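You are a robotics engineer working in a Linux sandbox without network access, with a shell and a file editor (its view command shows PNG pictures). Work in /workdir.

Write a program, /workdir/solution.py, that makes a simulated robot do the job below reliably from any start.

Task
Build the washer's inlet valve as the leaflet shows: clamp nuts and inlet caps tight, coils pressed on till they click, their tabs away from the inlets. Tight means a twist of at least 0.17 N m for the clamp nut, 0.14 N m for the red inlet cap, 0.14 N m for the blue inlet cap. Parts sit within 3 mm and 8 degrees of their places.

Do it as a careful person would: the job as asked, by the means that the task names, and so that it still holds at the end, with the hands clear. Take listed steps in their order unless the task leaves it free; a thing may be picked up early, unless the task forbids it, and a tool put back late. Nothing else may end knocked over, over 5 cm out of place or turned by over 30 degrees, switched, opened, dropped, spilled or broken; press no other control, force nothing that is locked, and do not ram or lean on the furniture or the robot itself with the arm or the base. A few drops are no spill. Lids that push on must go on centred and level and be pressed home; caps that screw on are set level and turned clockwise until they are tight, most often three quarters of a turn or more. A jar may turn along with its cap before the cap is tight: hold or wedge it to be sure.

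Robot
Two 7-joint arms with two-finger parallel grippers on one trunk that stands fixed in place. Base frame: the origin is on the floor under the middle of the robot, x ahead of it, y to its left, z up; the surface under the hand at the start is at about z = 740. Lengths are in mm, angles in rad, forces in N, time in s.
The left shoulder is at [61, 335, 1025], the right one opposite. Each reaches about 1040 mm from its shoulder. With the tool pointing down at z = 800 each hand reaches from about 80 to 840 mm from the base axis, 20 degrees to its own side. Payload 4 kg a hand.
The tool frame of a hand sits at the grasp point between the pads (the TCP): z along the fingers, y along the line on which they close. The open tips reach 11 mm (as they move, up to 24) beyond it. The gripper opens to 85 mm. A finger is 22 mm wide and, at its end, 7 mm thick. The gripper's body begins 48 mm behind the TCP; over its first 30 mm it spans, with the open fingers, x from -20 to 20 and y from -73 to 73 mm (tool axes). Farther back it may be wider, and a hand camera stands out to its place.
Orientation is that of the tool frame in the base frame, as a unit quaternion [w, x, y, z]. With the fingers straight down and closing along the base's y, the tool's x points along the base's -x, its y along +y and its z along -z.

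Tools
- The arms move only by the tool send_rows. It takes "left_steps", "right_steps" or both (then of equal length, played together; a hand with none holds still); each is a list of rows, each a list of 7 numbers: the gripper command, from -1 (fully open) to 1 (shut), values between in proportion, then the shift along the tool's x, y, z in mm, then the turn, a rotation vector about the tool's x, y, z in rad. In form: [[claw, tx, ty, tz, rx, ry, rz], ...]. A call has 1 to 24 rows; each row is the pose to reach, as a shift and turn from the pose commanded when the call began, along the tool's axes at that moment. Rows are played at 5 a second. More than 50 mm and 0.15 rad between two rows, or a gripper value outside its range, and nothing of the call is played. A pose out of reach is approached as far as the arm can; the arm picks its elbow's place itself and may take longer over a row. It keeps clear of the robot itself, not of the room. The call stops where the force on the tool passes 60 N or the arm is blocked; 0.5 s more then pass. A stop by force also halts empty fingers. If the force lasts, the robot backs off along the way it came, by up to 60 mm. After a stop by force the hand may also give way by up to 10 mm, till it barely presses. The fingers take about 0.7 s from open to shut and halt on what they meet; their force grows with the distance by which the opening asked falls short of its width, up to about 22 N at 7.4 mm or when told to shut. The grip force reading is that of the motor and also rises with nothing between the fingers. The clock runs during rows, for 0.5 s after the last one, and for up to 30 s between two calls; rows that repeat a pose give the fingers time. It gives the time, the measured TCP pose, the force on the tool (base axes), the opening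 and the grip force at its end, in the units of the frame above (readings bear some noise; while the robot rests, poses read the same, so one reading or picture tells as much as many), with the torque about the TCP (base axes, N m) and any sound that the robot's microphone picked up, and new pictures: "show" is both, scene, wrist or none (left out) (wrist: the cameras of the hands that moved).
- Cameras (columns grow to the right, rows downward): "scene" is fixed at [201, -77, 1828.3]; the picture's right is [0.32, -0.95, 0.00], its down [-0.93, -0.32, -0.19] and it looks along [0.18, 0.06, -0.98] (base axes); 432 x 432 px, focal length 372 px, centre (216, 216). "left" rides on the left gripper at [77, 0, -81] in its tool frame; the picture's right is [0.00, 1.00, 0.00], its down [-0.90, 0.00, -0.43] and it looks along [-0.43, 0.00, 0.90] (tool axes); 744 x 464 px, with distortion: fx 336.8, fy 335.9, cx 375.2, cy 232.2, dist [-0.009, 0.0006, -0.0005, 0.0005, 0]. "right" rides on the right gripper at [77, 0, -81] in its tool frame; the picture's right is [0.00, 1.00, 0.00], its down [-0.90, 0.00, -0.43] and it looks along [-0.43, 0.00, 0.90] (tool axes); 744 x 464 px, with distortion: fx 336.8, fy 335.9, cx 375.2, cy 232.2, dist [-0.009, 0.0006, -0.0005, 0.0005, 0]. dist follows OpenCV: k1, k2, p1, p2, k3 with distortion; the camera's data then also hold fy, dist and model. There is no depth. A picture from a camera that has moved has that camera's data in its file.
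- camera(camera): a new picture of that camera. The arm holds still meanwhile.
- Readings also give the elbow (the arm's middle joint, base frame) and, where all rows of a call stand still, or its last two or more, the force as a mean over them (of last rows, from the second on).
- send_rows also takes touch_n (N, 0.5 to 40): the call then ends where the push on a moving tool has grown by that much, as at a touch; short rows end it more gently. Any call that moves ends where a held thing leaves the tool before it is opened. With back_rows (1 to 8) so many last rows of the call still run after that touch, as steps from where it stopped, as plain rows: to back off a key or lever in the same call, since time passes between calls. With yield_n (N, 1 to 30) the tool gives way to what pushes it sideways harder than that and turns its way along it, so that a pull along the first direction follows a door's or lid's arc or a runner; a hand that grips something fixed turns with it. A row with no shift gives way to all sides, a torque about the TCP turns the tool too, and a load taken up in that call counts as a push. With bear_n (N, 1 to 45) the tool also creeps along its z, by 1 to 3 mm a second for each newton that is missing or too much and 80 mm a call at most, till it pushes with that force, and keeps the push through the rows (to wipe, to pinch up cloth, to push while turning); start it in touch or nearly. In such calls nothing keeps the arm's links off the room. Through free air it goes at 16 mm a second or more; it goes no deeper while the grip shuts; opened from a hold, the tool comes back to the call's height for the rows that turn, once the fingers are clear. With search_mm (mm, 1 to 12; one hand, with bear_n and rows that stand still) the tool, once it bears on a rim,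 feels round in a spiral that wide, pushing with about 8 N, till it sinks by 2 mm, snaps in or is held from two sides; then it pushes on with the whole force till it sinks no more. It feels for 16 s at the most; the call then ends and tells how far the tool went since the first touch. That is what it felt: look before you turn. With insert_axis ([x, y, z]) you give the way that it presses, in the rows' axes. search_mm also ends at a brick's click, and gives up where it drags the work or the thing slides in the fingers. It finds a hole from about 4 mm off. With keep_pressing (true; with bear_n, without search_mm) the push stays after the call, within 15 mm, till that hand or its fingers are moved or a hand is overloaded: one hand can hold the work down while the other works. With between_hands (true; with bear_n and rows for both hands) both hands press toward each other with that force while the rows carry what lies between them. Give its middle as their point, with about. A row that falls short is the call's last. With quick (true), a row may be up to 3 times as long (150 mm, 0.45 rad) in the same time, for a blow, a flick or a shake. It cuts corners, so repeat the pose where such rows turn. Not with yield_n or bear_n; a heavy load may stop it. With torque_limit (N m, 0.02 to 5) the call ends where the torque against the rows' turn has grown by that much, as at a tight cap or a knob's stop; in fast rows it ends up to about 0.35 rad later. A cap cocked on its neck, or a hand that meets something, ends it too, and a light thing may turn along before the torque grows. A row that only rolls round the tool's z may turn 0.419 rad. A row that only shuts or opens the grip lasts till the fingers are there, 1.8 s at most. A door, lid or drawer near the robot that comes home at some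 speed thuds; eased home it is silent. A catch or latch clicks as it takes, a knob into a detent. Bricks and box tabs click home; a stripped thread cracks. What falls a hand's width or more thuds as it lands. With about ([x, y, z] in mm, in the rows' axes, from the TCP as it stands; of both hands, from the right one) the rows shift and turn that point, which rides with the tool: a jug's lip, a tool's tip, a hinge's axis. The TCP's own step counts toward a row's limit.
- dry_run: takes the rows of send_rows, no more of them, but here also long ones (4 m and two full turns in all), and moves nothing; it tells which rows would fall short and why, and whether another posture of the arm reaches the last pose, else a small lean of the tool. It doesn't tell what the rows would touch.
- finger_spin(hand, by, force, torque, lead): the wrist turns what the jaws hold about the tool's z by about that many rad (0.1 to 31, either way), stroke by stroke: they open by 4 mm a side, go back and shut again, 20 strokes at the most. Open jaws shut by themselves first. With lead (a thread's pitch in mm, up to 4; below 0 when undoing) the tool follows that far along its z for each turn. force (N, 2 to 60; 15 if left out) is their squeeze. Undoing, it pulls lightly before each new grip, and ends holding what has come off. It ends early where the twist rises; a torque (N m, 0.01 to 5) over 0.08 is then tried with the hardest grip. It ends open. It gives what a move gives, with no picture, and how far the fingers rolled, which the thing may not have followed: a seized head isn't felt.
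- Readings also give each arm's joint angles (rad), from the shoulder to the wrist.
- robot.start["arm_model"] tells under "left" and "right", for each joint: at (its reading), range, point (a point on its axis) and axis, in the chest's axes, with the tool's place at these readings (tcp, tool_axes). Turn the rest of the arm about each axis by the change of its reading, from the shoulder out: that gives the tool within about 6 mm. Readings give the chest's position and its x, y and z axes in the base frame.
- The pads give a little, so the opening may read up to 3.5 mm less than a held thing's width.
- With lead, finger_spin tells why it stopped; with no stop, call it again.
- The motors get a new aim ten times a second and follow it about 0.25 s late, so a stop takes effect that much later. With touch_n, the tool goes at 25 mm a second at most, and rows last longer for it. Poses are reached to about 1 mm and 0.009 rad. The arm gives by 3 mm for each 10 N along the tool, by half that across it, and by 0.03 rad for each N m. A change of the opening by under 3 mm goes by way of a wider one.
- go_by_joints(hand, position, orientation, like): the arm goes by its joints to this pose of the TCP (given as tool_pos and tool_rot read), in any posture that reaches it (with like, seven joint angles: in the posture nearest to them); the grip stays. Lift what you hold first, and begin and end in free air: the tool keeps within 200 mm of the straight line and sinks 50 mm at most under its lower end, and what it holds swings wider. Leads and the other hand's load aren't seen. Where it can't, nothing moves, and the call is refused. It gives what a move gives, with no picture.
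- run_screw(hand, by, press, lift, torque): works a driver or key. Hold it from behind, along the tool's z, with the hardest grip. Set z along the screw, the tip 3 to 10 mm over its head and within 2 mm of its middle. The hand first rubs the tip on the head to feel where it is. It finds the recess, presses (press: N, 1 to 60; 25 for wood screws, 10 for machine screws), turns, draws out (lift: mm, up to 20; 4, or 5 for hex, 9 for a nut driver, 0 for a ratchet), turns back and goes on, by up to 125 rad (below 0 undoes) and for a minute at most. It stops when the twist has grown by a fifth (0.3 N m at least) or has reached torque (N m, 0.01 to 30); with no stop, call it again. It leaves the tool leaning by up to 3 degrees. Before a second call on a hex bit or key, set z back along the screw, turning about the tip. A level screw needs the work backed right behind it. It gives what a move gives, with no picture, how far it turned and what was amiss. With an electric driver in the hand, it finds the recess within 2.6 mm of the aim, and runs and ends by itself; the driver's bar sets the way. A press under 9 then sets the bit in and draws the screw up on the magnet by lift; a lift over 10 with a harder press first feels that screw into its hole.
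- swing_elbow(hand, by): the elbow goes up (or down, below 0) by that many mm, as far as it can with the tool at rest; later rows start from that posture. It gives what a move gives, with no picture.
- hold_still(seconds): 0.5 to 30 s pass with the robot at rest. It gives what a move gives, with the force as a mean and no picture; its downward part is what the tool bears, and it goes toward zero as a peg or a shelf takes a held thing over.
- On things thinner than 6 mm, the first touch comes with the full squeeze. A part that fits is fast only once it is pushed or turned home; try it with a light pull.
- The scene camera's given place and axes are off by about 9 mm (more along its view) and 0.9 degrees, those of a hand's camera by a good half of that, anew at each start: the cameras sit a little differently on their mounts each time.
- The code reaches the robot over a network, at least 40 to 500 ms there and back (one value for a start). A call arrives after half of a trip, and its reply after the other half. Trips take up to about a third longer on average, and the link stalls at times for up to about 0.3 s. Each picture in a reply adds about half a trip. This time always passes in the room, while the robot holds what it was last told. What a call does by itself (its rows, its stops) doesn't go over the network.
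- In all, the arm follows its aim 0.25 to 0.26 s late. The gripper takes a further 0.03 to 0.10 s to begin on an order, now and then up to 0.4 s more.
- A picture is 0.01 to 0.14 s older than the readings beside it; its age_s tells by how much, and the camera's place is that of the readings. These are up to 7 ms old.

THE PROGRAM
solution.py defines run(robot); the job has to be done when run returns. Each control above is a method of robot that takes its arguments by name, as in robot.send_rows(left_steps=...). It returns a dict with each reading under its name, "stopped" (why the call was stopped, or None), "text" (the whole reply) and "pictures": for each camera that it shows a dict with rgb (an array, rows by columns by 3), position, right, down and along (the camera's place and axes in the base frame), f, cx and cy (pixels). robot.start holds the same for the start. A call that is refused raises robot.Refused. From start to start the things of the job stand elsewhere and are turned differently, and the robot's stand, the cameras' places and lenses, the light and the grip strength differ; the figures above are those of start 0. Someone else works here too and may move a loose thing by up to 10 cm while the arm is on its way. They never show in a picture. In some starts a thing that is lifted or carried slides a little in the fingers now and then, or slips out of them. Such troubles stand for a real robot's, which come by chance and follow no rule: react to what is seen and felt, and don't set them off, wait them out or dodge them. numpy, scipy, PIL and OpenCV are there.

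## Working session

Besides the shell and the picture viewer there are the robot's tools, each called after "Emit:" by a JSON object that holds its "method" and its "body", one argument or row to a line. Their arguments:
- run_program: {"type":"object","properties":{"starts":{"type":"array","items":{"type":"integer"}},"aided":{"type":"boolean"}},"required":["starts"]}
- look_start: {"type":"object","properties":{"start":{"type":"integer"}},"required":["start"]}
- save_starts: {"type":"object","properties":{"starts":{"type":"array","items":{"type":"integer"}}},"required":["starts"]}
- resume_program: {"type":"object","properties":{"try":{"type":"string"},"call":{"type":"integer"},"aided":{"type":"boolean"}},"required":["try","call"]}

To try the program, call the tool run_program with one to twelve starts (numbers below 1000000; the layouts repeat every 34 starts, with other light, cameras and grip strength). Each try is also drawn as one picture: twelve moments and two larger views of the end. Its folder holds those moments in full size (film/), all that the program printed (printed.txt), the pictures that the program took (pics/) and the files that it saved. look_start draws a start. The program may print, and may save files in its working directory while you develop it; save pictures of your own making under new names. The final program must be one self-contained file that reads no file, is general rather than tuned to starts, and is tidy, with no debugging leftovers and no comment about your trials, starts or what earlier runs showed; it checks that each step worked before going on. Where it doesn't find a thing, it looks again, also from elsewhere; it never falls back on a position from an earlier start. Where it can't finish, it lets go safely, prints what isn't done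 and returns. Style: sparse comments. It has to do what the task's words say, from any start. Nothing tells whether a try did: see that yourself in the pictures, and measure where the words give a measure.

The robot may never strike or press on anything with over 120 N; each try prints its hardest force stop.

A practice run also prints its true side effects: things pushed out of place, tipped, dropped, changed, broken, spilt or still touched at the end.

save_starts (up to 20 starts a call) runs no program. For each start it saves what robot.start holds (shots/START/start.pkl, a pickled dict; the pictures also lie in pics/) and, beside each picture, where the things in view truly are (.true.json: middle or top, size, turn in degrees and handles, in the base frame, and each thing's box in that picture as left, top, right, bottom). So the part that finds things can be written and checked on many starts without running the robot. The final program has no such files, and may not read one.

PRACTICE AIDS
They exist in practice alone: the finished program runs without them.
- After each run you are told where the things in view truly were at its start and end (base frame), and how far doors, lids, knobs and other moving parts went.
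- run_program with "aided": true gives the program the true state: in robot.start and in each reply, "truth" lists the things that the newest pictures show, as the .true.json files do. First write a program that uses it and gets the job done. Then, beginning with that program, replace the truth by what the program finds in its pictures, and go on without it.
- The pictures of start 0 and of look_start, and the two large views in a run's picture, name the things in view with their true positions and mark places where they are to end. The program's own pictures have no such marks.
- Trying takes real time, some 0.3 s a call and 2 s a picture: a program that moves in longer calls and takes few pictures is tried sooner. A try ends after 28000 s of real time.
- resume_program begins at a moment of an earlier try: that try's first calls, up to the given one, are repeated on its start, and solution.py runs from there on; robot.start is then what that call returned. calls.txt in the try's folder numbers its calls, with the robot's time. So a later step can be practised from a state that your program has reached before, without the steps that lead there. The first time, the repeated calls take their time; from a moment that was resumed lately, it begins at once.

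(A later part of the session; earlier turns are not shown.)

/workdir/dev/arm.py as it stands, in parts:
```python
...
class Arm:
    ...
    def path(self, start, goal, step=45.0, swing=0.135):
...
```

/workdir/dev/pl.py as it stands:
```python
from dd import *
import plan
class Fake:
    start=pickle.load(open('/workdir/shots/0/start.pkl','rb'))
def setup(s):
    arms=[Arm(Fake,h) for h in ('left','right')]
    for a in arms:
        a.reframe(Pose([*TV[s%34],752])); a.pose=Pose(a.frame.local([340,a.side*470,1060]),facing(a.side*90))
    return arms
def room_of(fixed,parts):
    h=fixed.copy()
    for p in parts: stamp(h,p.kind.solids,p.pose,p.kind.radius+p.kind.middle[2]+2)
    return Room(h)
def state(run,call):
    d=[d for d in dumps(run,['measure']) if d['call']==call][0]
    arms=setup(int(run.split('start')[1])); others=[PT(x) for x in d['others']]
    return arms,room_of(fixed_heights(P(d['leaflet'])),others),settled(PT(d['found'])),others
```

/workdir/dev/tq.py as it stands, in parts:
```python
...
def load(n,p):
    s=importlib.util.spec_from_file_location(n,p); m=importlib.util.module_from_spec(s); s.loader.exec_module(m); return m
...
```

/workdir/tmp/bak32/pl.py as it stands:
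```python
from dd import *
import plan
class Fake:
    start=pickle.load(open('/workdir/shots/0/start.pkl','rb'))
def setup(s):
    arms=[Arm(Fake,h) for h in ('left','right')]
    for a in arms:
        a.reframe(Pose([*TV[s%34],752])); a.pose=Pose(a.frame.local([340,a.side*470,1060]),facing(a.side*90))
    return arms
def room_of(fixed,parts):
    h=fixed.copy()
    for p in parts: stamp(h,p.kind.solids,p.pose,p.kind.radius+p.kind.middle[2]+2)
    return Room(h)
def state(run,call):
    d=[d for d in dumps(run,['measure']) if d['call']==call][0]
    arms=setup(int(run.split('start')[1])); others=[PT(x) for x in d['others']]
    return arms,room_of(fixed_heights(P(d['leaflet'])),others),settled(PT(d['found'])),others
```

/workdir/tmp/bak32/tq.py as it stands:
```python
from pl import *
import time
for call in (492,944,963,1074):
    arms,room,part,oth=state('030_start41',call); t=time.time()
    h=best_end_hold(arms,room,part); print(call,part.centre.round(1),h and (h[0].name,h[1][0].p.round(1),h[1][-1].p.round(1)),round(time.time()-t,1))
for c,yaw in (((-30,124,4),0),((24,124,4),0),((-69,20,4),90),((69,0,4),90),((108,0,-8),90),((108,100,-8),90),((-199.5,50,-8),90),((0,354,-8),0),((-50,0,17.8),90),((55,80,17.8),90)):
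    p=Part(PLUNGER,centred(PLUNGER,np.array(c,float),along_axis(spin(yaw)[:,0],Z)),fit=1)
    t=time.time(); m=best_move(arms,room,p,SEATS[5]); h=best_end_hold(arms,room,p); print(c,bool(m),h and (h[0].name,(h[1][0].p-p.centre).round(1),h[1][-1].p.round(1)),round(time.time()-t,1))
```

Emit:
{"method": "run_program", "body": {
  "starts": [56,57,58,59,60,61,62,63,64,65],
  "aided": false
}}

```text
start 56: the program ran to its end; ended at 1941 s after 948 calls; force stops 0; side effects: none; picture: runs/033_start56/film.png
truly, at the start (base frame, mm): rubber diaphragm middle [406.0, 302.0, 746.0], turned 11.0 degrees; plunger guide middle [480.0, 226.0, 774.0], turned 123.0 degrees; rubber diaphragm middle [620.0, 307.0, 746.0], turned 62.0 degrees; steel plunger middle [394.0, 207.0, 764.0], turned 147.0 degrees; plunger guide middle [543.0, 216.0, 774.0], turned 139.0 degrees; rubber diaphragm middle [603.0, -24.0, 752.0], turned -89.0 degrees; plunger guide middle [316.0, 291.0, 762.0], turned -54.0 degrees; retainer plate middle [337.0, -71.0, 758.0], turned 81.0 degrees; filter screen middle [621.0, -253.0, 751.0], turned 89.0 degrees; filter screen middle [607.0, -201.0, 752.0], turned -117.0 degrees; red solenoid coil middle [267.0, -346.0, 753.0], turned -10.0 degrees; green solenoid coil middle [356.0, -411.0, 765.0], turned -7.0 degrees; blue solenoid coil middle [512.0, -325.0, 765.0], turned -180.0 degrees; clamp nut middle [304.0, -257.0, 762.0], turned 110.0 degrees; red inlet cap middle [447.0, -439.0, 768.0], turned -102.0 degrees; clamp nut middle [451.0, -497.0, 750.0], turned -144.0 degrees
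truly, at the end (base frame, mm): plunger guide middle [510.0, -89.0, 818.0], turned 120.0 degrees; plunger guide middle [510.0, -42.0, 818.0], turned 139.0 degrees; plunger guide middle [510.0, -137.0, 818.0], turned 171.0 degrees; retainer plate middle [510.0, -89.0, 804.0], turned 90.0 degrees; filter screen middle [452.0, -130.0, 798.0], turned -47.0 degrees; filter screen middle [453.0, -50.0, 798.0], turned -87.0 degrees; red solenoid coil middle [516.0, -42.0, 824.0], turned -89.0 degrees; green solenoid coil middle [516.0, -90.0, 824.0], turned -90.0 degrees; blue solenoid coil middle [516.0, -138.0, 824.0], turned -89.0 degrees; clamp nut middle [510.0, 5.0, 820.0], turned 146.0 degrees; red inlet cap middle [452.0, -50.0, 800.0], turned 65.0 degrees; clamp nut middle [510.0, -185.0, 820.0], turned 118.0 degrees; blue inlet cap middle [452.0, -130.0, 800.0], turned -159.0 degrees; valve body middle [486.0, -90.0, 787.0], turned -90.0 degrees; valve job board middle [440.0, -90.0, 749.0], turned -90.0 degrees; valve leaflet middle [767.0, -87.0, 873.0], turned -89.0 degrees
Setback with the plunger guide: the plunger guide is no longer where it was seen
The valve is built.

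start 57: the program ran to its end; ended at 1968 s after 775 calls; force stops 0; side effects: none; picture: runs/033_start57/film.png
truly, at the start (base frame, mm): rubber diaphragm middle [342.0, 272.0, 758.0], turned 30.0 degrees; steel plunger middle [539.0, 255.0, 764.0], turned -100.0 degrees; plunger guide middle [639.0, 463.0, 752.0], turned 166.0 degrees; rubber diaphragm middle [534.0, 445.0, 746.0], turned -44.0 degrees; steel plunger middle [426.0, 358.0, 764.0], turned 116.0 degrees; plunger guide middle [661.0, 201.0, 762.0], turned -160.0 degrees; rubber diaphragm middle [355.0, 459.0, 746.0], turned 108.0 degrees; steel plunger middle [670.0, 409.0, 752.0], turned 159.0 degrees; plunger guide middle [570.0, 340.0, 774.0], turned -41.0 degrees; retainer plate middle [390.0, 60.0, 758.0], turned -90.0 degrees; filter screen middle [658.0, -130.0, 752.0], turned 66.0 degrees; filter screen middle [384.0, -228.0, 764.0], turned 129.0 degrees; red solenoid coil middle [322.0, -271.0, 753.0], turned -74.0 degrees; green solenoid coil middle [610.0, -339.0, 753.0], turned 164.0 degrees; blue solenoid coil middle [465.0, -121.0, 765.0], turned -100.0 degrees; clamp nut middle [634.0, -45.0, 762.0], turned -10.0 degrees
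truly, at the end (base frame, mm): plunger guide middle [560.0, 12.0, 818.0], turned -123.0 degrees; plunger guide middle [560.0, 108.0, 818.0], turned -161.0 degrees; plunger guide middle [560.0, 60.0, 818.0], turned -39.0 degrees; retainer plate middle [561.0, 59.0, 804.0], turned -90.0 degrees; filter screen middle [503.0, 20.0, 798.0], turned 113.0 degrees; red solenoid coil middle [566.0, 108.0, 824.0], turned -90.0 degrees; green solenoid coil middle [566.0, 60.0, 824.0], turned -90.0 degrees; blue solenoid coil middle [566.0, 12.0, 824.0], turned -90.0 degrees; clamp nut middle [560.0, 155.0, 820.0], turned 40.0 degrees; red inlet cap middle [502.0, 100.0, 800.0], turned -63.0 degrees; clamp nut middle [560.0, -35.0, 820.0], turned -158.0 degrees; blue inlet cap middle [502.0, 20.0, 800.0], turned -68.0 degrees; valve body middle [536.0, 60.0, 787.0], turned -90.0 degrees; valve job board middle [490.0, 60.0, 749.0], turned -90.0 degrees; valve leaflet middle [805.0, 136.0, 873.0], turned -89.0 degrees
Setback with the diaphragm: the diaphragm was not caught as meant
The valve is built.

start 58: the program ran to its end; ended at 1710 s after 832 calls; force stops 0; side effects: none; picture: runs/033_start58/film.png
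truly, at the start (base frame, mm): rubber diaphragm middle [518.0, 318.0, 752.0], turned -43.0 degrees; steel plunger middle [378.0, 75.0, 752.0], turned 88.0 degrees; plunger guide middle [672.0, 342.0, 762.0], turned 108.0 degrees; rubber diaphragm middle [597.0, 230.0, 758.0], turned -147.0 degrees; steel plunger middle [674.0, 91.0, 764.0], turned 16.0 degrees; plunger guide middle [711.0, 191.0, 767.0], turned 12.0 degrees; rubber diaphragm middle [366.0, 300.0, 746.0], turned 93.0 degrees; steel plunger middle [493.0, -163.0, 764.0], turned -76.0 degrees; plunger guide middle [471.0, 123.0, 774.0], turned 145.0 degrees; retainer plate middle [440.0, -40.0, 758.0], turned -90.0 degrees; filter screen middle [545.0, -441.0, 752.0], turned 163.0 degrees; filter screen middle [702.0, -150.0, 752.0], turned 141.0 degrees; red solenoid coil middle [406.0, -374.0, 765.0], turned 91.0 degrees; green solenoid coil middle [733.0, -286.0, 753.0], turned -178.0 degrees; blue solenoid coil middle [655.0, -284.0, 765.0], turned -42.0 degrees; clamp nut middle [645.0, -437.0, 750.0], turned -94.0 degrees
truly, at the end (base frame, mm): plunger guide middle [610.0, -40.0, 818.0], turned 160.0 degrees; plunger guide middle [610.0, 8.0, 818.0], turned 155.0 degrees; retainer plate middle [609.0, -40.0, 804.0], turned -90.0 degrees; red solenoid coil middle [616.0, 8.0, 824.0], turned -90.0 degrees; green solenoid coil middle [616.0, -40.0, 824.0], turned -90.0 degrees; blue solenoid coil middle [616.0, -88.0, 824.0], turned -91.0 degrees; clamp nut middle [610.0, -135.0, 820.0], turned 164.0 degrees; red inlet cap middle [552.0, 0.0, 800.0], turned 36.0 degrees; clamp nut middle [610.0, 55.0, 820.0], turned -67.0 degrees; blue inlet cap middle [552.0, -80.0, 800.0], turned -157.0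 degrees; valve job board middle [540.0, -40.0, 749.0], turned -90.0 degrees; valve body middle [586.0, -40.0, 787.0], turned -90.0 degrees
The valve is built.

start 59: the program ran to its end; ended at 1637 s after 816 calls; force stops 0; side effects: none; picture: runs/033_start59/film.png
truly, at the start (base frame, mm): rubber diaphragm middle [487.0, 186.0, 758.0], turned -12.0 degrees; steel plunger middle [320.0, 203.0, 752.0], turned 101.0 degrees; plunger guide middle [660.0, 198.0, 762.0], turned 145.0 degrees; rubber diaphragm middle [534.0, 159.0, 758.0], turned 105.0 degrees; steel plunger middle [453.0, -16.0, 764.0], turned -157.0 degrees; plunger guide middle [628.0, 71.0, 774.0], turned -25.0 degrees; rubber diaphragm middle [650.0, -117.0, 752.0], turned -109.0 degrees; steel plunger middle [666.0, -171.0, 752.0], turned -117.0 degrees; plunger guide middle [657.0, 273.0, 762.0], turned 61.0 degrees; retainer plate middle [357.0, -103.0, 758.0], turned 85.0 degrees; filter screen middle [431.0, -319.0, 764.0], turned 115.0 degrees; filter screen middle [447.0, -394.0, 764.0], turned -168.0 degrees; red solenoid coil middle [625.0, -337.0, 765.0], turned -18.0 degrees; green solenoid coil middle [570.0, -485.0, 753.0], turned -62.0 degrees; blue solenoid coil middle [665.0, -411.0, 753.0], turned 122.0 degrees; clamp nut middle [441.0, -89.0, 762.0], turned 27.0 degrees
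truly, at the end (base frame, mm): plunger guide middle [560.0, -90.0, 818.0], turned 100.0 degrees; plunger guide middle [560.0, -42.0, 818.0], turned -10.0 degrees; plunger guide middle [560.0, -138.0, 818.0], turned 60.0 degrees; retainer plate middle [560.0, -89.0, 804.0], turned 90.0 degrees; filter screen middle [502.0, -49.0, 798.0], turned 146.0 degrees; red solenoid coil middle [566.0, -42.0, 824.0], turned -91.0 degrees; green solenoid coil middle [566.0, -90.0, 824.0], turned -90.0 degrees; blue solenoid coil middle [566.0, -138.0, 824.0], turned -90.0 degrees; clamp nut middle [560.0, 5.0, 820.0], turned 50.0 degrees; red inlet cap middle [502.0, -50.0, 800.0], turned -58.0 degrees; clamp nut middle [560.0, -185.0, 820.0], turned 73.0 degrees; blue inlet cap middle [502.0, -130.0, 800.0], turned 133.0 degrees; valve body middle [536.0, -90.0, 787.0], turned -90.0 degrees; valve job board middle [490.0, -90.0, 749.0], turned -90.0 degrees
Setback with the diaphragm: the diaphragm was not caught as meant
The valve is built.

start 60: the program ran to its end; ended at 1900 s after 894 calls; force stops 0; side effects: none; picture: runs/033_start60/film.png
truly, at the start (base frame, mm): rubber diaphragm middle [565.0, 167.0, 758.0], turned -81.0 degrees; steel plunger middle [500.0, 51.0, 764.0], turned 35.0 degrees; plunger guide middle [474.0, 320.0, 774.0], turned 34.0 degrees; rubber diaphragm middle [718.0, 317.0, 746.0], turned -115.0 degrees; steel plunger middle [447.0, 186.0, 764.0], turned -140.0 degrees; plunger guide middle [647.0, 201.0, 774.0], turned -55.0 degrees; rubber diaphragm middle [370.0, 40.0, 746.0], turned 16.0 degrees; steel plunger middle [587.0, 268.0, 764.0], turned 96.0 degrees; plunger guide middle [515.0, 389.0, 762.0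], turned -140.0 degrees; retainer plate middle [440.0, 10.0, 758.0], turned -90.0 degrees; filter screen middle [437.0, -173.0, 764.0], turned 134.0 degrees; filter screen middle [700.0, -280.0, 752.0], turned -20.0 degrees; red solenoid coil middle [553.0, -376.0, 753.0], turned 135.0 degrees; green solenoid coil middle [376.0, -247.0, 753.0], turned -136.0 degrees; blue solenoid coil middle [542.0, -153.0, 765.0], turned 117.0 degrees; clamp nut middle [585.0, -316.0, 762.0], turned 178.0 degrees
truly, at the end (base frame, mm): plunger guide middle [610.0, 10.0, 818.0], turned 9.0 degrees; plunger guide middle [610.0, 58.0, 818.0], turned -174.0 degrees; plunger guide middle [610.0, -38.0, 818.0], turned -170.0 degrees; retainer plate middle [610.0, 9.0, 804.0], turned -90.0 degrees; red solenoid coil middle [616.0, 58.0, 824.0], turned -89.0 degrees; green solenoid coil middle [616.0, 10.0, 824.0], turned -89.0 degrees; blue solenoid coil middle [616.0, -38.0, 824.0], turned -89.0 degrees; clamp nut middle [610.0, 105.0, 820.0], turned 150.0 degrees; red inlet cap middle [552.0, 50.0, 800.0], turned 113.0 degrees; clamp nut middle [610.0, -85.0, 820.0], turned 177.0 degrees; blue inlet cap middle [552.0, -30.0, 800.0], turned 113.0 degrees; valve job board middle [540.0, 10.0, 749.0], turned -90.0 degrees; valve body middle [586.0, 10.0, 787.0], turned -90.0 degrees
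The valve is built.

start 61: the program ran to its end; ended at 2051 s after 1028 calls; force stops 0; side effects: none; picture: runs/033_start61/film.png
truly, at the start (base frame, mm): rubber diaphragm middle [346.0, 324.0, 758.0], turned -172.0 degrees; steel plunger middle [545.0, 223.0, 764.0], turned 160.0 degrees; plunger guide middle [457.0, 420.0, 752.0], turned 11.0 degrees; rubber diaphragm middle [550.0, 349.0, 758.0], turned -164.0 degrees; steel plunger middle [519.0, 298.0, 764.0], turned 100.0 degrees; plunger guide middle [453.0, 256.0, 774.0], turned -84.0 degrees; rubber diaphragm middle [651.0, 158.0, 752.0], turned 90.0 degrees; steel plunger middle [434.0, 101.0, 764.0], turned -104.0 degrees; plunger guide middle [436.0, 182.0, 774.0], turned -9.0 degrees; retainer plate middle [390.0, 10.0, 758.0], turned -90.0 degrees; filter screen middle [590.0, -377.0, 752.0], turned 174.0 degrees; filter screen middle [440.0, -75.0, 764.0], turned 127.0 degrees; red solenoid coil middle [525.0, -396.0, 753.0], turned -163.0 degrees; green solenoid coil middle [660.0, -69.0, 757.0], turned -155.0 degrees; blue solenoid coil middle [676.0, -300.0, 753.0], turned -90.0 degrees; clamp nut middle [323.0, 34.0, 750.0], turned -9.0 degrees
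truly, at the end (base frame, mm): plunger guide middle [560.0, -38.0, 818.0], turned 24.0 degrees; plunger guide middle [560.0, 10.0, 818.0], turned -54.0 degrees; plunger guide middle [560.0, 58.0, 818.0], turned -9.0 degrees; retainer plate middle [561.0, 10.0, 804.0], turned -90.0 degrees; filter screen middle [503.0, 50.0, 798.0], turned 172.0 degrees; red solenoid coil middle [566.0, 58.0, 824.0], turned -90.0 degrees; green solenoid coil middle [566.0, 10.0, 824.0], turned -90.0 degrees; blue solenoid coil middle [566.0, -38.0, 824.0], turned -90.0 degrees; clamp nut middle [560.0, 105.0, 820.0], turned -66.0 degrees; red inlet cap middle [502.0, 50.0, 800.0], turned 1.0 degrees; clamp nut middle [560.0, -85.0, 820.0], turned 87.0 degrees; blue inlet cap middle [502.0, -30.0, 800.0], turned 136.0 degrees; valve body middle [536.0, 10.0, 787.0], turned -90.0 degrees; valve job board middle [490.0, 10.0, 749.0], turned -90.0 degrees
Setback with the plunger guide: the plunger guide is no longer where it was seen
The valve is built.

start 62: the program ran to its end; ended at 2111 s after 1107 calls; force stops 0; side effects: none; picture: runs/033_start62/film.png
truly, at the start (base frame, mm): rubber diaphragm middle [458.0, 275.0, 758.0], turned -78.0 degrees; steel plunger middle [736.0, 215.0, 752.0], turned 12.0 degrees; plunger guide middle [570.0, 244.0, 774.0], turned 109.0 degrees; rubber diaphragm middle [456.0, 392.0, 746.0], turned -174.0 degrees; steel plunger middle [621.0, 379.0, 752.0], turned 121.0 degrees; plunger guide middle [746.0, 158.0, 752.0], turned -96.0 degrees; rubber diaphragm middle [417.0, 232.0, 758.0], turned -6.0 degrees; steel plunger middle [677.0, 309.0, 764.0], turned -41.0 degrees; plunger guide middle [371.0, 147.0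, 767.0], turned -161.0 degrees; retainer plate middle [461.0, 41.0, 758.0], turned 92.0 degrees; filter screen middle [600.0, -373.0, 752.0], turned -77.0 degrees; filter screen middle [496.0, -270.0, 764.0], turned 57.0 degrees; red solenoid coil middle [426.0, -188.0, 765.0], turned -23.0 degrees; green solenoid coil middle [435.0, -110.0, 765.0], turned -129.0 degrees; blue solenoid coil middle [713.0, -197.0, 753.0], turned 159.0 degrees; clamp nut middle [372.0, -353.0, 750.0], turned -165.0 degrees
truly, at the end (base frame, mm): plunger guide middle [611.0, 58.0, 818.0], turned 110.0 degrees; plunger guide middle [611.0, -38.0, 818.0], turned 59.0 degrees; plunger guide middle [611.0, 10.0, 818.0], turned 166.0 degrees; retainer plate middle [611.0, 10.0, 804.0], turned -90.0 degrees; red solenoid coil middle [616.0, 58.0, 824.0], turned -90.0 degrees; green solenoid coil middle [616.0, 10.0, 824.0], turned -90.0 degrees; blue solenoid coil middle [616.0, -38.0, 824.0], turned -90.0 degrees; clamp nut middle [610.0, -85.0, 820.0], turned -171.0 degrees; red inlet cap middle [552.0, 50.0, 800.0], turned -28.0 degrees; clamp nut middle [610.0, 105.0, 820.0], turned -68.0 degrees; blue inlet cap middle [552.0, -30.0, 800.0], turned 52.0 degrees; valve job board middle [540.0, 10.0, 749.0], turned -90.0 degrees; valve body middle [586.0, 10.0, 787.0], turned -90.0 degrees
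Setback with the plunger guide: the plunger guide is not clear for the fingers
Setback with the plunger guide: the plunger guide is not clear for the fingers
Setback with the plunger guide: the plunger guide is not clear for the fingers
The valve is built.

start 63: the program ran to its end; ended at 2327 s after 1041 calls; force stops 0; side effects: none; picture: runs/033_start63/film.png
truly, at the start (base frame, mm): rubber diaphragm middle [468.0, 125.0, 758.0], turned -109.0 degrees; steel plunger middle [679.0, -39.0, 752.0], turned 132.0 degrees; plunger guide middle [523.0, 112.0, 774.0], turned 121.0 degrees; rubber diaphragm middle [445.0, 203.0, 758.0], turned 147.0 degrees; steel plunger middle [636.0, 77.0, 764.0], turned 46.0 degrees; plunger guide middle [444.0, 257.0, 774.0], turned 98.0 degrees; rubber diaphragm middle [609.0, 186.0, 758.0], turned -173.0 degrees; steel plunger middle [433.0, -107.0, 764.0], turned -75.0 degrees; plunger guide middle [661.0, -179.0, 767.0], turned -105.0 degrees; retainer plate middle [390.0, -90.0, 758.0], turned -90.0 degrees; filter screen middle [442.0, -280.0, 764.0], turned -120.0 degrees; filter screen middle [378.0, -241.0, 764.0], turned 153.0 degrees; red solenoid coil middle [609.0, -303.0, 765.0], turned 28.0 degrees; green solenoid coil middle [372.0, -465.0, 753.0], turned -82.0 degrees; blue solenoid coil middle [497.0, -283.0, 765.0], turned 106.0 degrees; clamp nut middle [320.0, -448.0, 750.0], turned -104.0 degrees
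truly, at the end (base frame, mm): plunger guide middle [560.0, -42.0, 818.0], turned 3.0 degrees; plunger guide middle [560.0, -138.0, 818.0], turned 142.0 degrees; plunger guide middle [560.0, -90.0, 818.0], turned -77.0 degrees; retainer plate middle [560.0, -91.0, 804.0], turned -90.0 degrees; filter screen middle [502.0, -130.0, 798.0], turned -120.0 degrees; filter screen middle [502.0, -50.0, 798.0], turned -177.0 degrees; red solenoid coil middle [566.0, -42.0, 824.0], turned -91.0 degrees; green solenoid coil middle [566.0, -90.0, 824.0], turned -95.0 degrees; blue solenoid coil middle [566.0, -138.0, 824.0], turned -90.0 degrees; clamp nut middle [560.0, -185.0, 820.0], turned -119.0 degrees; red inlet cap middle [502.0, -50.0, 800.0], turned 178.0 degrees; clamp nut middle [560.0, 5.0, 820.0], turned -45.0 degrees; blue inlet cap middle [502.0, -130.0, 800.0], turned -12.0 degrees; valve body middle [536.0, -90.0, 787.0], turned -90.0 degrees; valve job board middle [490.0, -90.0, 749.0], turned -90.0 degrees
Setback with the plunger: stopped in row 9 (right hand): the held thing left the tool; the commanded pose is now the measured one
Setback with the plunger: stopped in row 1 (left hand): the held thing left the tool; the commanded pose is now the measured one
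Setback with the blue coil: stopped in row 1 (right hand): the held thing left the tool; the commanded pose is now the measured one
The valve is built.

start 64: the program ran to its end; ended at 3931 s after 2255 calls; force stops 0; side effects: valve plate top on the floor; picture: runs/033_start64/film.png
truly, at the start (base frame, mm): rubber diaphragm middle [704.0, 296.0, 746.0], turned -12.0 degrees; steel plunger middle [628.0, 317.0, 764.0], turned 126.0 degrees; plunger guide middle [658.0, 72.0, 762.0], turned -114.0 degrees; rubber diaphragm middle [651.0, 409.0, 746.0], turned 66.0 degrees; steel plunger middle [323.0, 234.0, 752.0], turned -89.0 degrees; plunger guide middle [427.0, 348.0, 774.0], turned -51.0 degrees; rubber diaphragm middle [365.0, 416.0, 746.0], turned 89.0 degrees; steel plunger middle [670.0, 30.0, 752.0], turned 118.0 degrees; plunger guide middle [453.0, 172.0, 774.0], turned 44.0 degrees; retainer plate middle [342.0, -11.0, 758.0], turned -80.0 degrees; filter screen middle [438.0, -241.0, 764.0], turned -110.0 degrees; filter screen middle [441.0, -133.0, 764.0], turned 47.0 degrees; red solenoid coil middle [516.0, -243.0, 765.0], turned -160.0 degrees; green solenoid coil middle [549.0, -366.0, 753.0], turned 13.0 degrees; blue solenoid coil middle [650.0, 147.0, 753.0], turned 84.0 degrees; clamp nut middle [425.0, 57.0, 762.0], turned -112.0 degrees
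truly, at the end (base frame, mm): plunger guide middle [560.0, 59.0, 818.0], turned -114.0 degrees; plunger guide middle [561.0, -37.0, 818.0], turned -172.0 degrees; plunger guide middle [560.0, 10.0, 818.0], turned 74.0 degrees; retainer plate middle [307.0, -79.0, 32.0], turned 14.0 degrees; filter screen middle [438.0, -241.0, 764.0], turned -110.0 degrees; filter screen middle [441.0, -133.0, 764.0], turned 47.0 degrees; red solenoid coil middle [516.0, -243.0, 765.0], turned -160.0 degrees; green solenoid coil middle [549.0, -366.0, 753.0], turned 13.0 degrees; blue solenoid coil middle [650.0, 147.0, 753.0], turned 84.0 degrees; clamp nut middle [411.0, 145.0, 762.0], turned -52.0 degrees; red inlet cap middle [321.0, -202.0, 762.0], turned 52.0 degrees; clamp nut middle [334.0, -351.0, 750.0], turned -159.0 degrees; blue inlet cap middle [436.0, 8.0, 768.0], turned 59.0 degrees; valve body middle [536.0, 10.0, 787.0], turned -90.0 degrees; valve job board middle [490.0, 10.0, 749.0], turned -90.0 degrees
Setback with the plunger guide: the plunger guide is no longer where it was seen
Setback with the retainer plate: stopped in row 9 (right hand): the held thing left the tool; the commanded pose is now the measured one
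Setback with the retainer plate: the retainer plate is no longer where it was seen
Setback with the retainer plate: the retainer plate is not where it was seen
Setback with the retainer plate: the retainer plate is not where it was seen
Setback with the retainer plate: the retainer plate is not where it was seen
Setback with the retainer plate: the retainer plate is not where it was seen
Setback with the retainer plate: the retainer plate is not where it was seen
Setback with the retainer plate: the retainer plate is no longer where it was seen
Setback with the retainer plate: no retainer plate is to be seen
Setback with the retainer plate: no retainer plate is to be seen
Setback with the retainer plate: no retainer plate is to be seen
Setback with the retainer plate: no retainer plate is to be seen
Setback with the retainer plate: no retainer plate is to be seen
Setback with the retainer plate: no retainer plate is to be seen
Not done: retainer plate, clamp nut, clamp nut, red coil, green coil, blue coil, filter screen, filter screen, red inlet cap, blue inlet cap

start 65: the program ran to its end; ended at 2444 s after 1063 calls; force stops 0; side effects: none; picture: runs/033_start65/film.png
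truly, at the start (base frame, mm): rubber diaphragm middle [557.0, 301.0, 758.0], turned -146.0 degrees; plunger guide middle [272.0, 220.0, 762.0], turned -147.0 degrees; rubber diaphragm middle [616.0, 62.0, 746.0], turned 125.0 degrees; steel plunger middle [498.0, 353.0, 764.0], turned -155.0 degrees; plunger guide middle [613.0, 377.0, 762.0], turned 65.0 degrees; rubber diaphragm middle [510.0, 407.0, 746.0], turned -23.0 degrees; steel plunger middle [341.0, 351.0, 764.0], turned -64.0 degrees; plunger guide middle [403.0, 219.0, 774.0], turned -172.0 degrees; retainer plate middle [348.0, 54.0, 758.0], turned 92.0 degrees; filter screen middle [299.0, -198.0, 764.0], turned -124.0 degrees; filter screen middle [605.0, -277.0, 752.0], turned -80.0 degrees; red solenoid coil middle [427.0, -362.0, 756.0], turned 27.0 degrees; green solenoid coil middle [604.0, -63.0, 760.0], turned 47.0 degrees; blue solenoid coil middle [548.0, -363.0, 753.0], turned -63.0 degrees; clamp nut middle [266.0, -309.0, 750.0], turned 66.0 degrees; red inlet cap middle [502.0, -292.0, 768.0], turned 135.0 degrees
truly, at the end (base frame, mm): plunger guide middle [510.0, 10.0, 818.0], turned 153.0 degrees; plunger guide middle [510.0, -38.0, 818.0], turned 110.0 degrees; plunger guide middle [510.0, 58.0, 818.0], turned 69.0 degrees; retainer plate middle [509.0, 10.0, 804.0], turned 90.0 degrees; filter screen middle [453.0, 50.0, 798.0], turned -79.0 degrees; red solenoid coil middle [516.0, 58.0, 824.0], turned -90.0 degrees; green solenoid coil middle [516.0, 10.0, 824.0], turned -90.0 degrees; blue solenoid coil middle [516.0, -38.0, 824.0], turned -91.0 degrees; clamp nut middle [510.0, -85.0, 820.0], turned -180.0 degrees; red inlet cap middle [452.0, 50.0, 800.0], turned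 -56.0 degrees; clamp nut middle [510.0, 105.0, 820.0], turned -143.0 degrees; blue inlet cap middle [452.0, -30.0, 800.0], turned -143.0 degrees; valve body middle [486.0, 10.0, 787.0], turned -90.0 degrees; valve job board middle [440.0, 10.0, 749.0], turned -90.0 degrees
Setback with the plunger: the plunger is no longer where it was seen
The valve is built.
```

```bash
cd /workdir && cp solution.py tmp/final_033.py; r=runs/033_start64; head -3 $r/calls.txt | cut -c1-250; grep -n 'left the tool\|thud' $r/calls.txt | cut -c1-250 | head; ls $r/pics | wc -l; ls $r/pics | head -4; ls -l --time-style=full-iso runs/033_start*/film.png | awk '{print $7,$9}'
```

```text
1 4.9 s send_rows
2 10.6 s go_by_joints
3 13.6 s send_rows
762
000_left.json
000_left.png
000_right.json
000_right.png
00:00:00.000000000 runs/033_start56/film.png
00:00:00.000000000 runs/033_start57/film.png
00:00:00.000000000 runs/033_start58/film.png
00:00:00.000000000 runs/033_start59/film.png
00:00:00.000000000 runs/033_start60/film.png
00:00:00.000000000 runs/033_start61/film.png
00:00:00.000000000 runs/033_start62/film.png
00:00:00.000000000 runs/033_start63/film.png
00:00:00.000000000 runs/033_start64/film.png
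00:00:00.000000000 runs/033_start65/film.png
```

View /workdir/runs/033_start64/film.png

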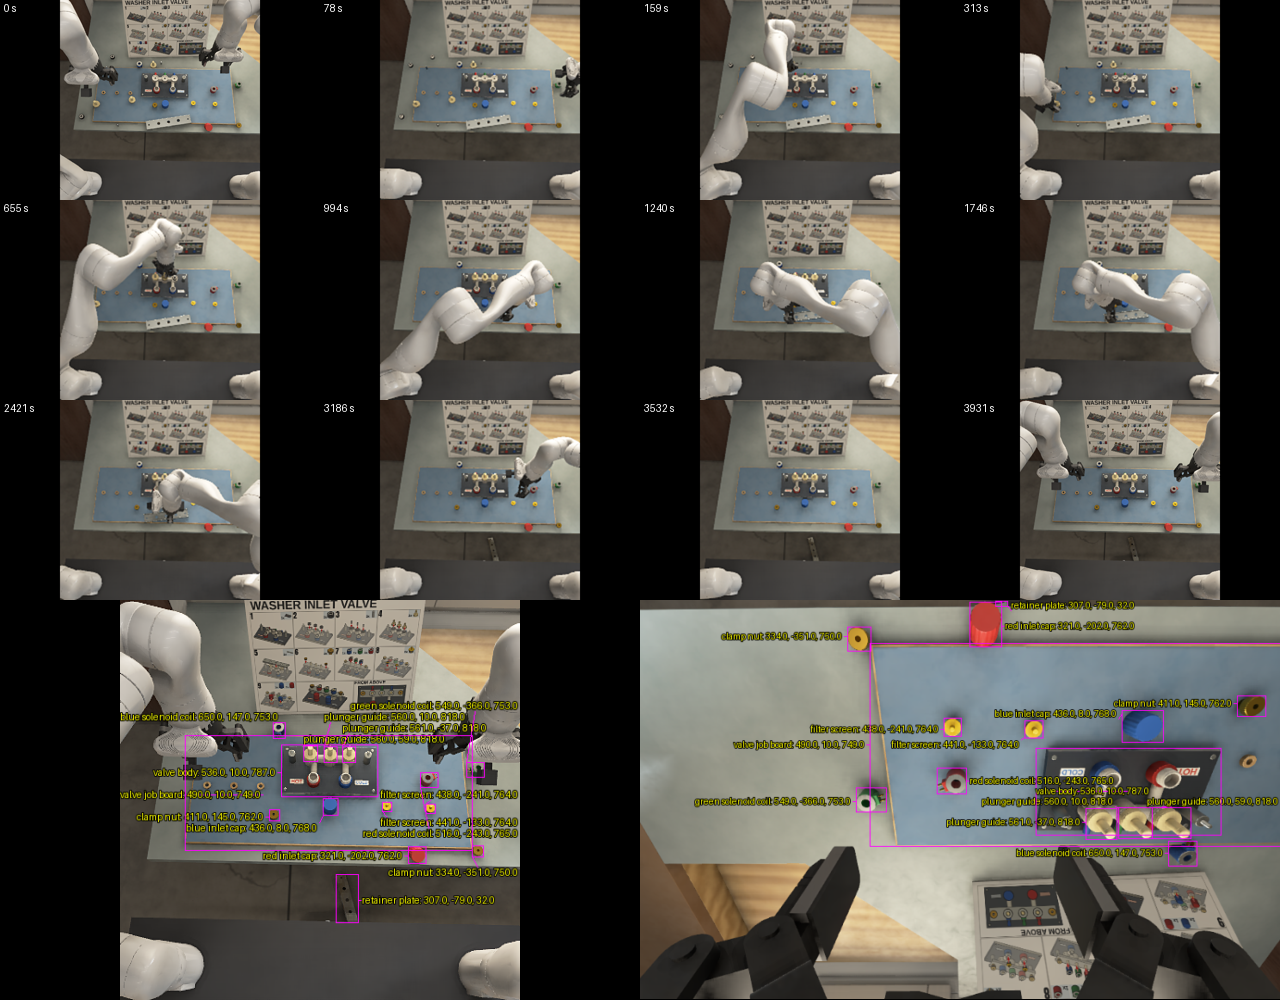

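```bash
cd /workdir; ls -l --time-style=full-iso dev/tq.py tmp/before.py | awk '{print $7,$9}'; r=runs/033_start64; ls $r/pics | sed -n '5,12p'; cat $r/pics/$(ls $r/pics | grep json | sed -n 150p) | tr -d ' \n' | cut -c1-600; echo; grep -n camera $r/calls.txt | awk '{print NR": "$0}' | sed -n '95,135p' | tr '\n' ';' | cut -c1-1500
```

```text
09:58:40.489304916 dev/tq.py
09:58:02.837572944 tmp/before.py
000_scene.json
000_scene.png
008_left.json
008_left.png
011_left.json
011_left.png
015_left.json
015_left.png
{"position":[378.6,-167.4,980.5],"right":[1.0,-0.0001,0.0029],"down":[-0.0007,-0.9833,0.1818],"along":[0.0029,-0.1818,-0.9833],"f":336.8,"cx":375.2,"cy":232.2,"fy":335.9,"dist":[-0.009,0.0006,-0.0005,0.0005,0],"model":"radial","age_s":0.119}

95: 636:636 940.2 s camera;96: 639:639 941.9 s camera;97: 642:642 944.6 s camera;98: 645:645 947.0 s camera;99: 648:648 948.9 s camera;100: 651:651 951.7 s camera;101: 654:654 953.5 s camera;102: 657:657 955.9 s camera;103: 660:660 990.1 s camera;104: 663:663 994.6 s camera;105: 684:684 1047.6 s camera;106: 687:687 1052.1 s camera;107: 724:724 1101.3 s camera;108: 727:727 1105.8 s camera;109: 730:730 1110.2 s camera;110: 733:733 1141.4 s camera;111: 736:736 1145.9 s camera;112: 754:754 1234.7 s camera;113: 757:757 1239.8 s camera;114: 811:811 1318.7 s camera;115: 814:814 1323.4 s camera;116: 818:818 1331.1 s camera;117: 821:821 1362.3 s camera;118: 824:824 1366.7 s camera;119: 880:880 1476.5 s camera;120: 883:883 1480.8 s camera;121: 886:886 1485.9 s camera;122: 889:889 1517.1 s camera;123: 892:892 1521.6 s camera;124: 910:910 1610.7 s camera;125: 913:913 1615.2 s camera;126: 933:933 1710.5 s camera;127: 936:936 1715.8 s camera;128: 956:956 1778.1 s camera;129: 959:959 1779.9 s camera;130: 962:962 1782.7 s camera;131: 965:965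 1785.0 s camera;132: 968:968 1786.6 s camera;133: 971:971 1789.5 s camera;134: 974:974 1791.8 s camera;135: 977:977 1793.6 s camera;
```

```bash
cd /workdir; r=runs/033_start64; python3 - <<'E'
import glob,cv2,numpy as np,os,re
r='/workdir/runs/033_start64'
calls={int(l.split()[0]):l.split()[1] for l in open(r+'/calls.txt')}
F=sorted(glob.glob(r+'/pics/*.png'),key=lambda f:int(os.path.basename(f).split('_')[0]))
N=[int(os.path.basename(f).split('_')[0]) for f in F]
print([(n,calls.get(n)) for n in N if 380<n<640])
want=[n for n in N if 400<n<700][::2][:10]+[724,754,811,880,933]
T=[]
for n in want[:15]:
    f=F[N.index(n)]; im=cv2.resize(cv2.imread(f),(496,309)); cv2.putText(im,f'{n} {calls[n]}s',(5,18),0,.6,(0,255,255),2); T.append(im)
while len(T)%3: T.append(0*T[0])
cv2.imwrite('/workdir/tmp/a.png',np.vstack([np.hstack(T[i:i+3]) for i in range(0,len(T),3)]))
E
```

```text
[(389, '610.2'), (392, '613.4'), (395, '618.0'), (433, '677.1'), (436, '682.9'), (440, '688.6'), (443, '691.5'), (446, '696.5'), (454, '708.4'), (468, '730.5'), (499, '769.7'), (502, '772.3'), (511, '789.5'), (526, '810.0'), (556, '852.1'), (559, '854.4'), (622, '930.0'), (626, '934.6'), (629, '936.2'), (636, '940.2'), (639, '941.9')]Traceback (most recent call last):
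  File "<stdin>", line 10, in <module>
ValueError: 724 is not in list
```

View /workdir/tmp/a.png

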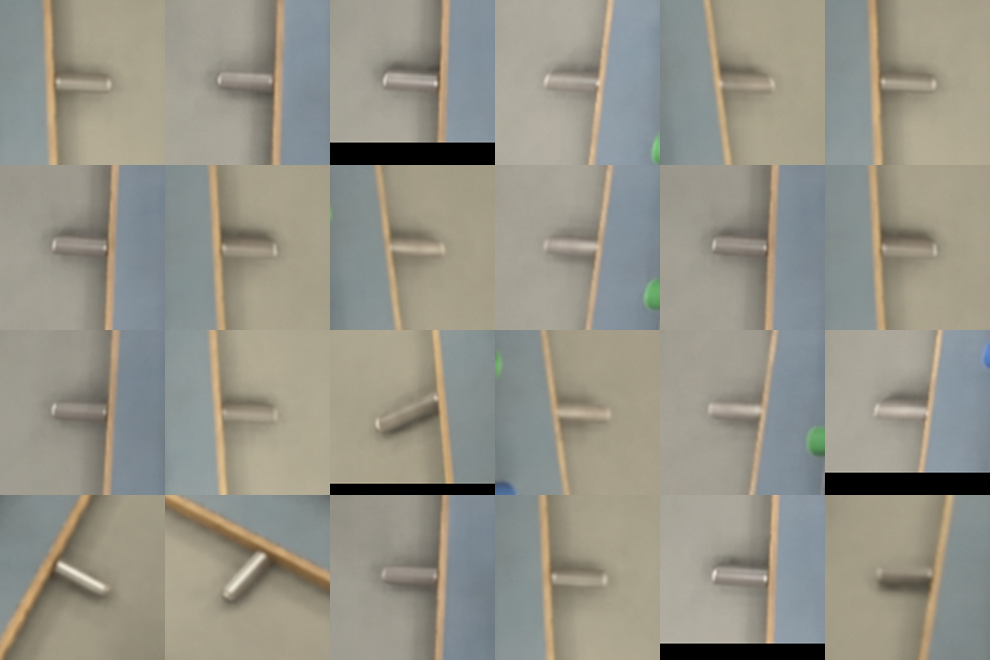

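```bash
cd /workdir; r=runs/033_start64; sed -n '553,625p' $r/calls.txt | awk '{printf "%s:%s:%s ",$1,$2,substr($4,1,4)}'; echo; python3 - <<'E'
import glob,cv2,numpy as np,os,re
r='/workdir/runs/033_start64'
calls={int(l.split()[0]):l.split()[1] for l in open(r+'/calls.txt')}
F=sorted([f for f in glob.glob(r+'/pics/*.png')],key=lambda f:int(os.path.basename(f).split('_')[0]))
N=[int(os.path.basename(f).split('_')[0]) for f in F]
print([n for n in N if 550<n<1000], N[-3:])
want=[556,559,622,626,629]+[n for n in N if n>=660][:60:6]
T=[]
for n in want[:15]:
    f=F[N.index(n)]; im=cv2.resize(cv2.imread(f),(496,309)); cv2.putText(im,f'{n} {calls[n]}s',(5,18),0,.6,(0,255,255),2); T.append(im)
while len(T)%3: T.append(0*T[0])
cv2.imwrite('/workdir/tmp/b.png',np.vstack([np.hstack(T[i:i+3]) for i in range(0,len(T),3)]))
E
```

```text
553:846.2:send 554:847.1:send 555:850.3:send 556:852.1:send 557:852.3:dry_ 558:853.5:send 559:854.4:send 560:855.2:send 561:856.1:send 562:857.0:send 563:859.6:send 564:860.5:send 565:861.4:send 566:862.2:send 567:865.1:send 568:866.9:send 569:867.3:dry_ 570:871.1:send 571:871.3:dry_ 572:875.3:send 573:875.4:came 574:876.1:dry_ 575:881.1:send 576:884.4:send 577:884.5:came 578:885.1:dry_ 579:887.7:send 580:887.9:came 581:888.6:dry_ 582:893.7:send 583:895.9:send 584:896.1:dry_ 585:899.7:send 586:899.8:came 587:900.1:dry_ 588:901.5:send 589:901.6:came 590:901.9:dry_ 591:903.9:send 592:904.0:came 593:904.3:dry_ 594:906.7:send 595:906.9:came 596:907.1:dry_ 597:908.4:send 598:908.5:came 599:908.8:dry_ 600:910.8:send 601:910.9:came 602:911.2:dry_ 603:913.6:send 604:913.8:came 605:914.0:dry_ 606:916.1:send 607:916.2:came 608:916.5:dry_ 609:917.7:send 610:917.9:came 611:918.1:dry_ 612:920.5:send 613:920.7:came 614:921.1:dry_ 615:923.2:send 616:923.3:came 617:923.6:dry_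 618:924.8:send 619:925.0:came 620:927.0:dry_ 621:929.9:send 622:930.0:dry_ 623:933.0:send 624:933.1:came 625:933.3:dry_ 
[556, 559, 622, 626, 629, 636, 639, 642, 645, 648, 651, 654, 657, 660, 663, 666, 669, 674, 677, 680, 683, 686, 689, 693, 696, 699, 702, 705, 708, 711, 715, 737, 740, 777, 781, 784, 787, 790, 809, 813, 868, 871, 875, 878, 881, 939, 942, 945, 948, 951, 970, 973, 994, 997] [2320, 2323, 2326]
```

View /workdir/tmp/b.png

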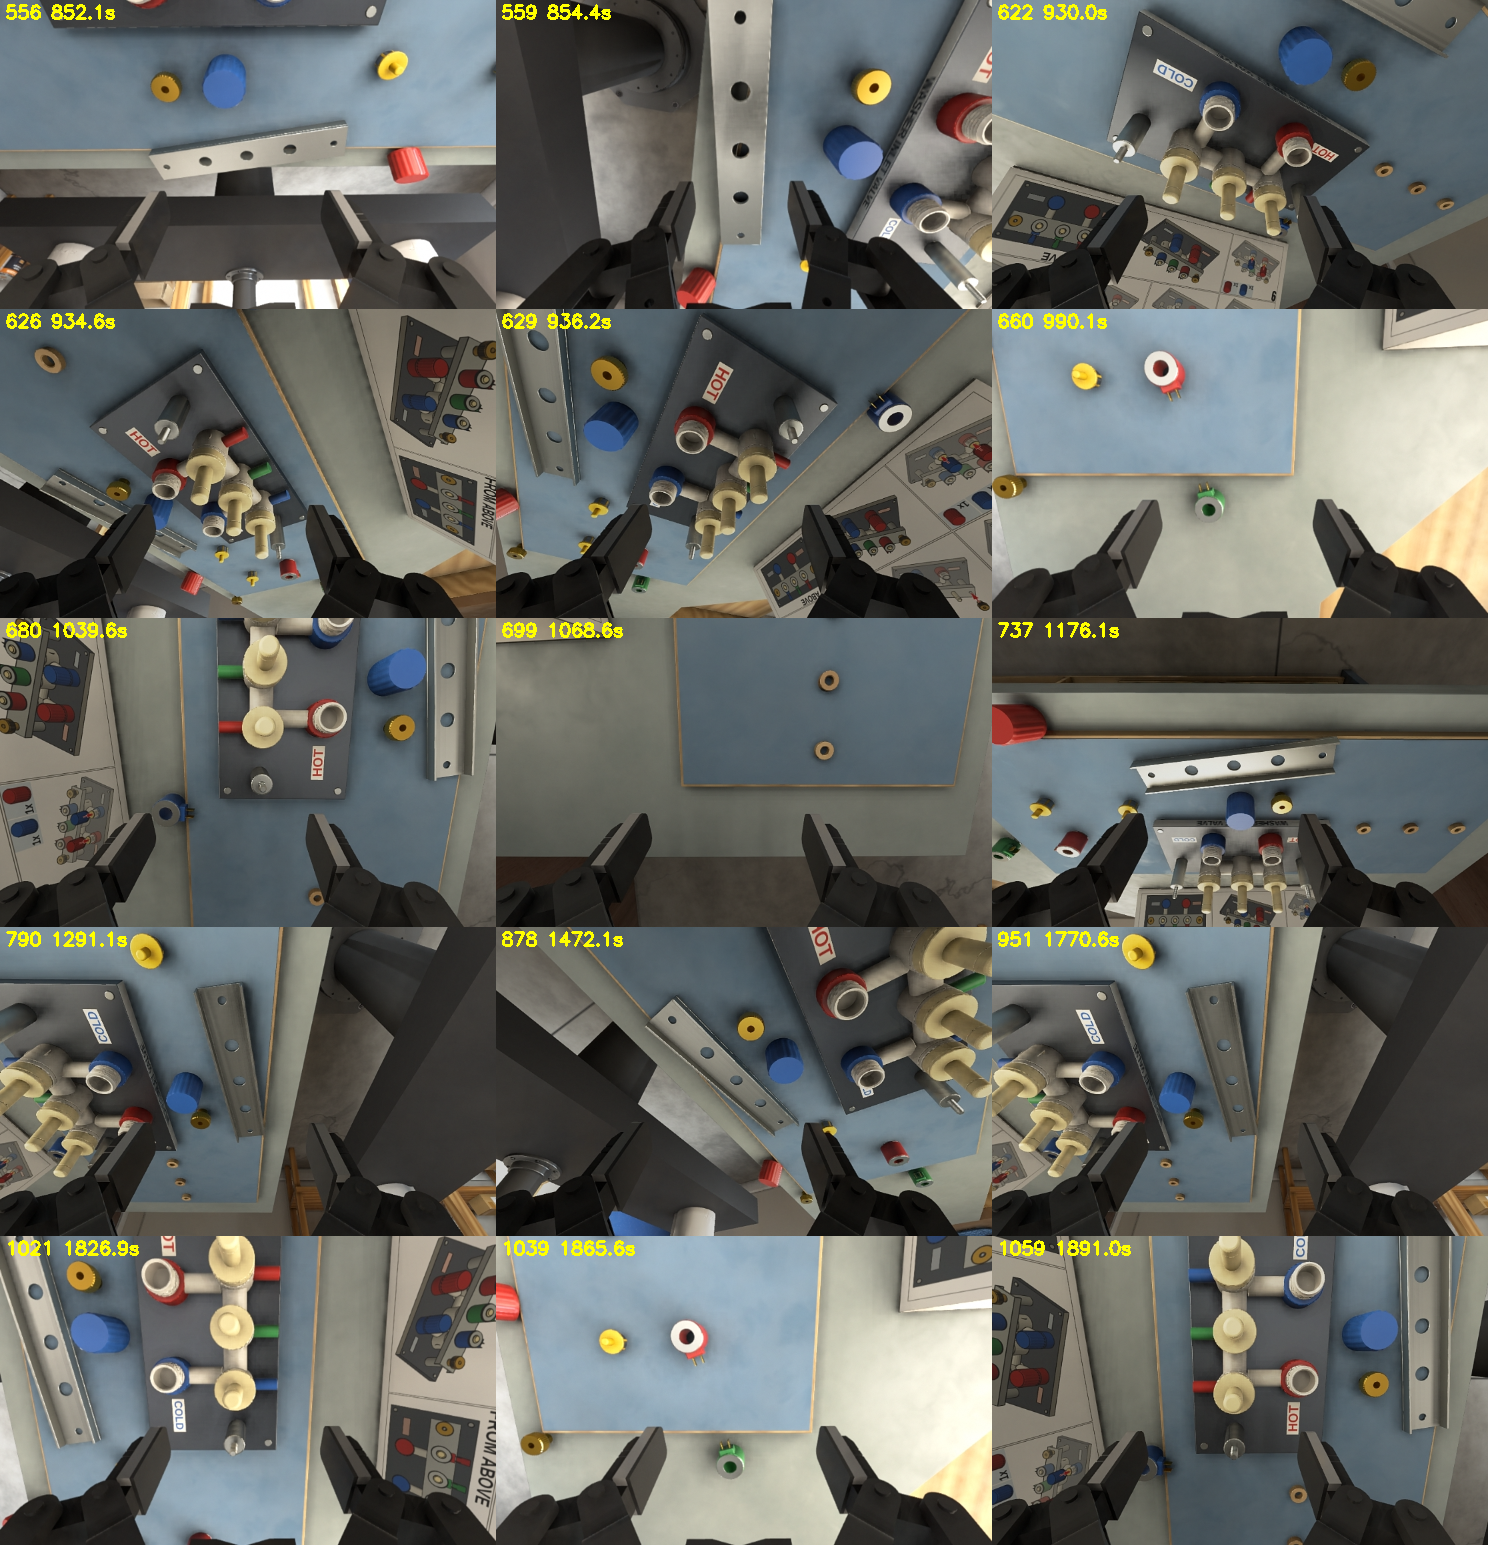

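```bash
cd /workdir; python3 - <<'E'
import glob,cv2,numpy as np,os,json
r='/workdir/runs/033_start64'
F=sorted(glob.glob(r+'/pics/*.png'),key=lambda f:int(os.path.basename(f).split('_')[0]))
T=[]; last=0
for f in F:
    n=int(os.path.basename(f).split('_')[0])
    if not 1090<n<1800 or n-last<25: continue
    j=json.load(open(f[:-3]+'json')); d=np.array([360,0,755.])-j['position']; q=[d@j[k] for k in('right','down','along')]
    if q[2]>0 and abs(q[0]/q[2])<.45 and abs(q[1]/q[2])<.35:
        im=cv2.resize(cv2.imread(f),(372,232)); cv2.putText(im,str(n),(5,18),0,.6,(0,255,255),2); T.append(im); last=n
T=T[:16]
while len(T)%4: T.append(0*T[0])
cv2.imwrite('/workdir/tmp/b.png',np.vstack([np.hstack(T[i:i+4]) for i in range(0,len(T),4)]))
E
cd dev; mkdir -p ../tmp/bak33; cp *.py ../tmp/bak33/; grep -n "def fetch" -A26 job.py | cut -c1-150; grep -n "def measure" -A16 job.py | cut -c1-170
```

```text
453:    def fetch(self, seat):
454-        """Takes a loose part for a seat from above, standing it on its foot first if need be."""
455-        def cost(part):
456-            return (np.linalg.norm(part.centre - seat.centre) + 2 * angle(part.pose.axis, Z)
457-                    - 2000 * min(part.fit * part.seen, 0.25))
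458-        if self.astray:
459-            part, self.astray = self.astray, None
460-            self.seek(part.kind, part.centre * [1, 1, 0])
461-        if not any(part.kind is seat.kind for part in self.loose):
462-            self.survey()
463-        for _ in range(8):
464-            parts = [part for part in self.loose if part.kind is seat.kind]
465-            if not parts:
466-                raise Setback(f'no {seat.kind.name} is to be seen')
467-            part, move = self.approach(min(parts, key=cost), seat)
468-            if not move:
469-                self.make_way(part, seat)
470-                continue
471-            self.grasp(move)
472-            if move.rest is None:
473-                return
474-            self.set_down(seat)
475-        raise Setback(f'the {seat.kind.name} does not stay on its foot')
476-
477-    def insert(self, seat):
478-        """Brings the held part home on its seat, or to where its thread takes."""
479-        move = self.holding
160:    def measure(self, part, views):
161-        """Replaces a loose part by what close views show of it; None if the last of them shows it gone."""
162-        kind, views = part.kind, [covered(view, self.others(part)) for view in views]
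163-        size = (150, 208) if kind is PLATE else ()
164-        site, last = Site(views, part.centre, *size), Site(views[-1:], part.centre, *size)
165-        if not last.views:
166-            return None
167-        if kind is PLATE:
168-            _, centre, R = site.polish(kind, part.centre, part.pose.R, (1, 1, 1, 0.4, 2, 0.4))
169-            found = site.judge(kind, centred(kind, centre, R))
170-        else:
171-            found = site.search(kind)
172-        latest = last.judge(kind, found.pose, ())
173-        still = latest.fit if latest.seen > 0.6 else max(latest.fit, found.fit)
174-        log('measure', tell(found), 'last', still, 'shift', found.centre - part.centre, true(self.arms[0], kind, found.pose))  #LOG
175-        dump('measure', views, part=part, found=found, others=self.others(part), leaflet=self.leaflet)  #LOG
176-        plain = min(found.fit, 2 * still) > 0.1 if kind is PLUNGER else found.fit > 0.2 and still > 0
```

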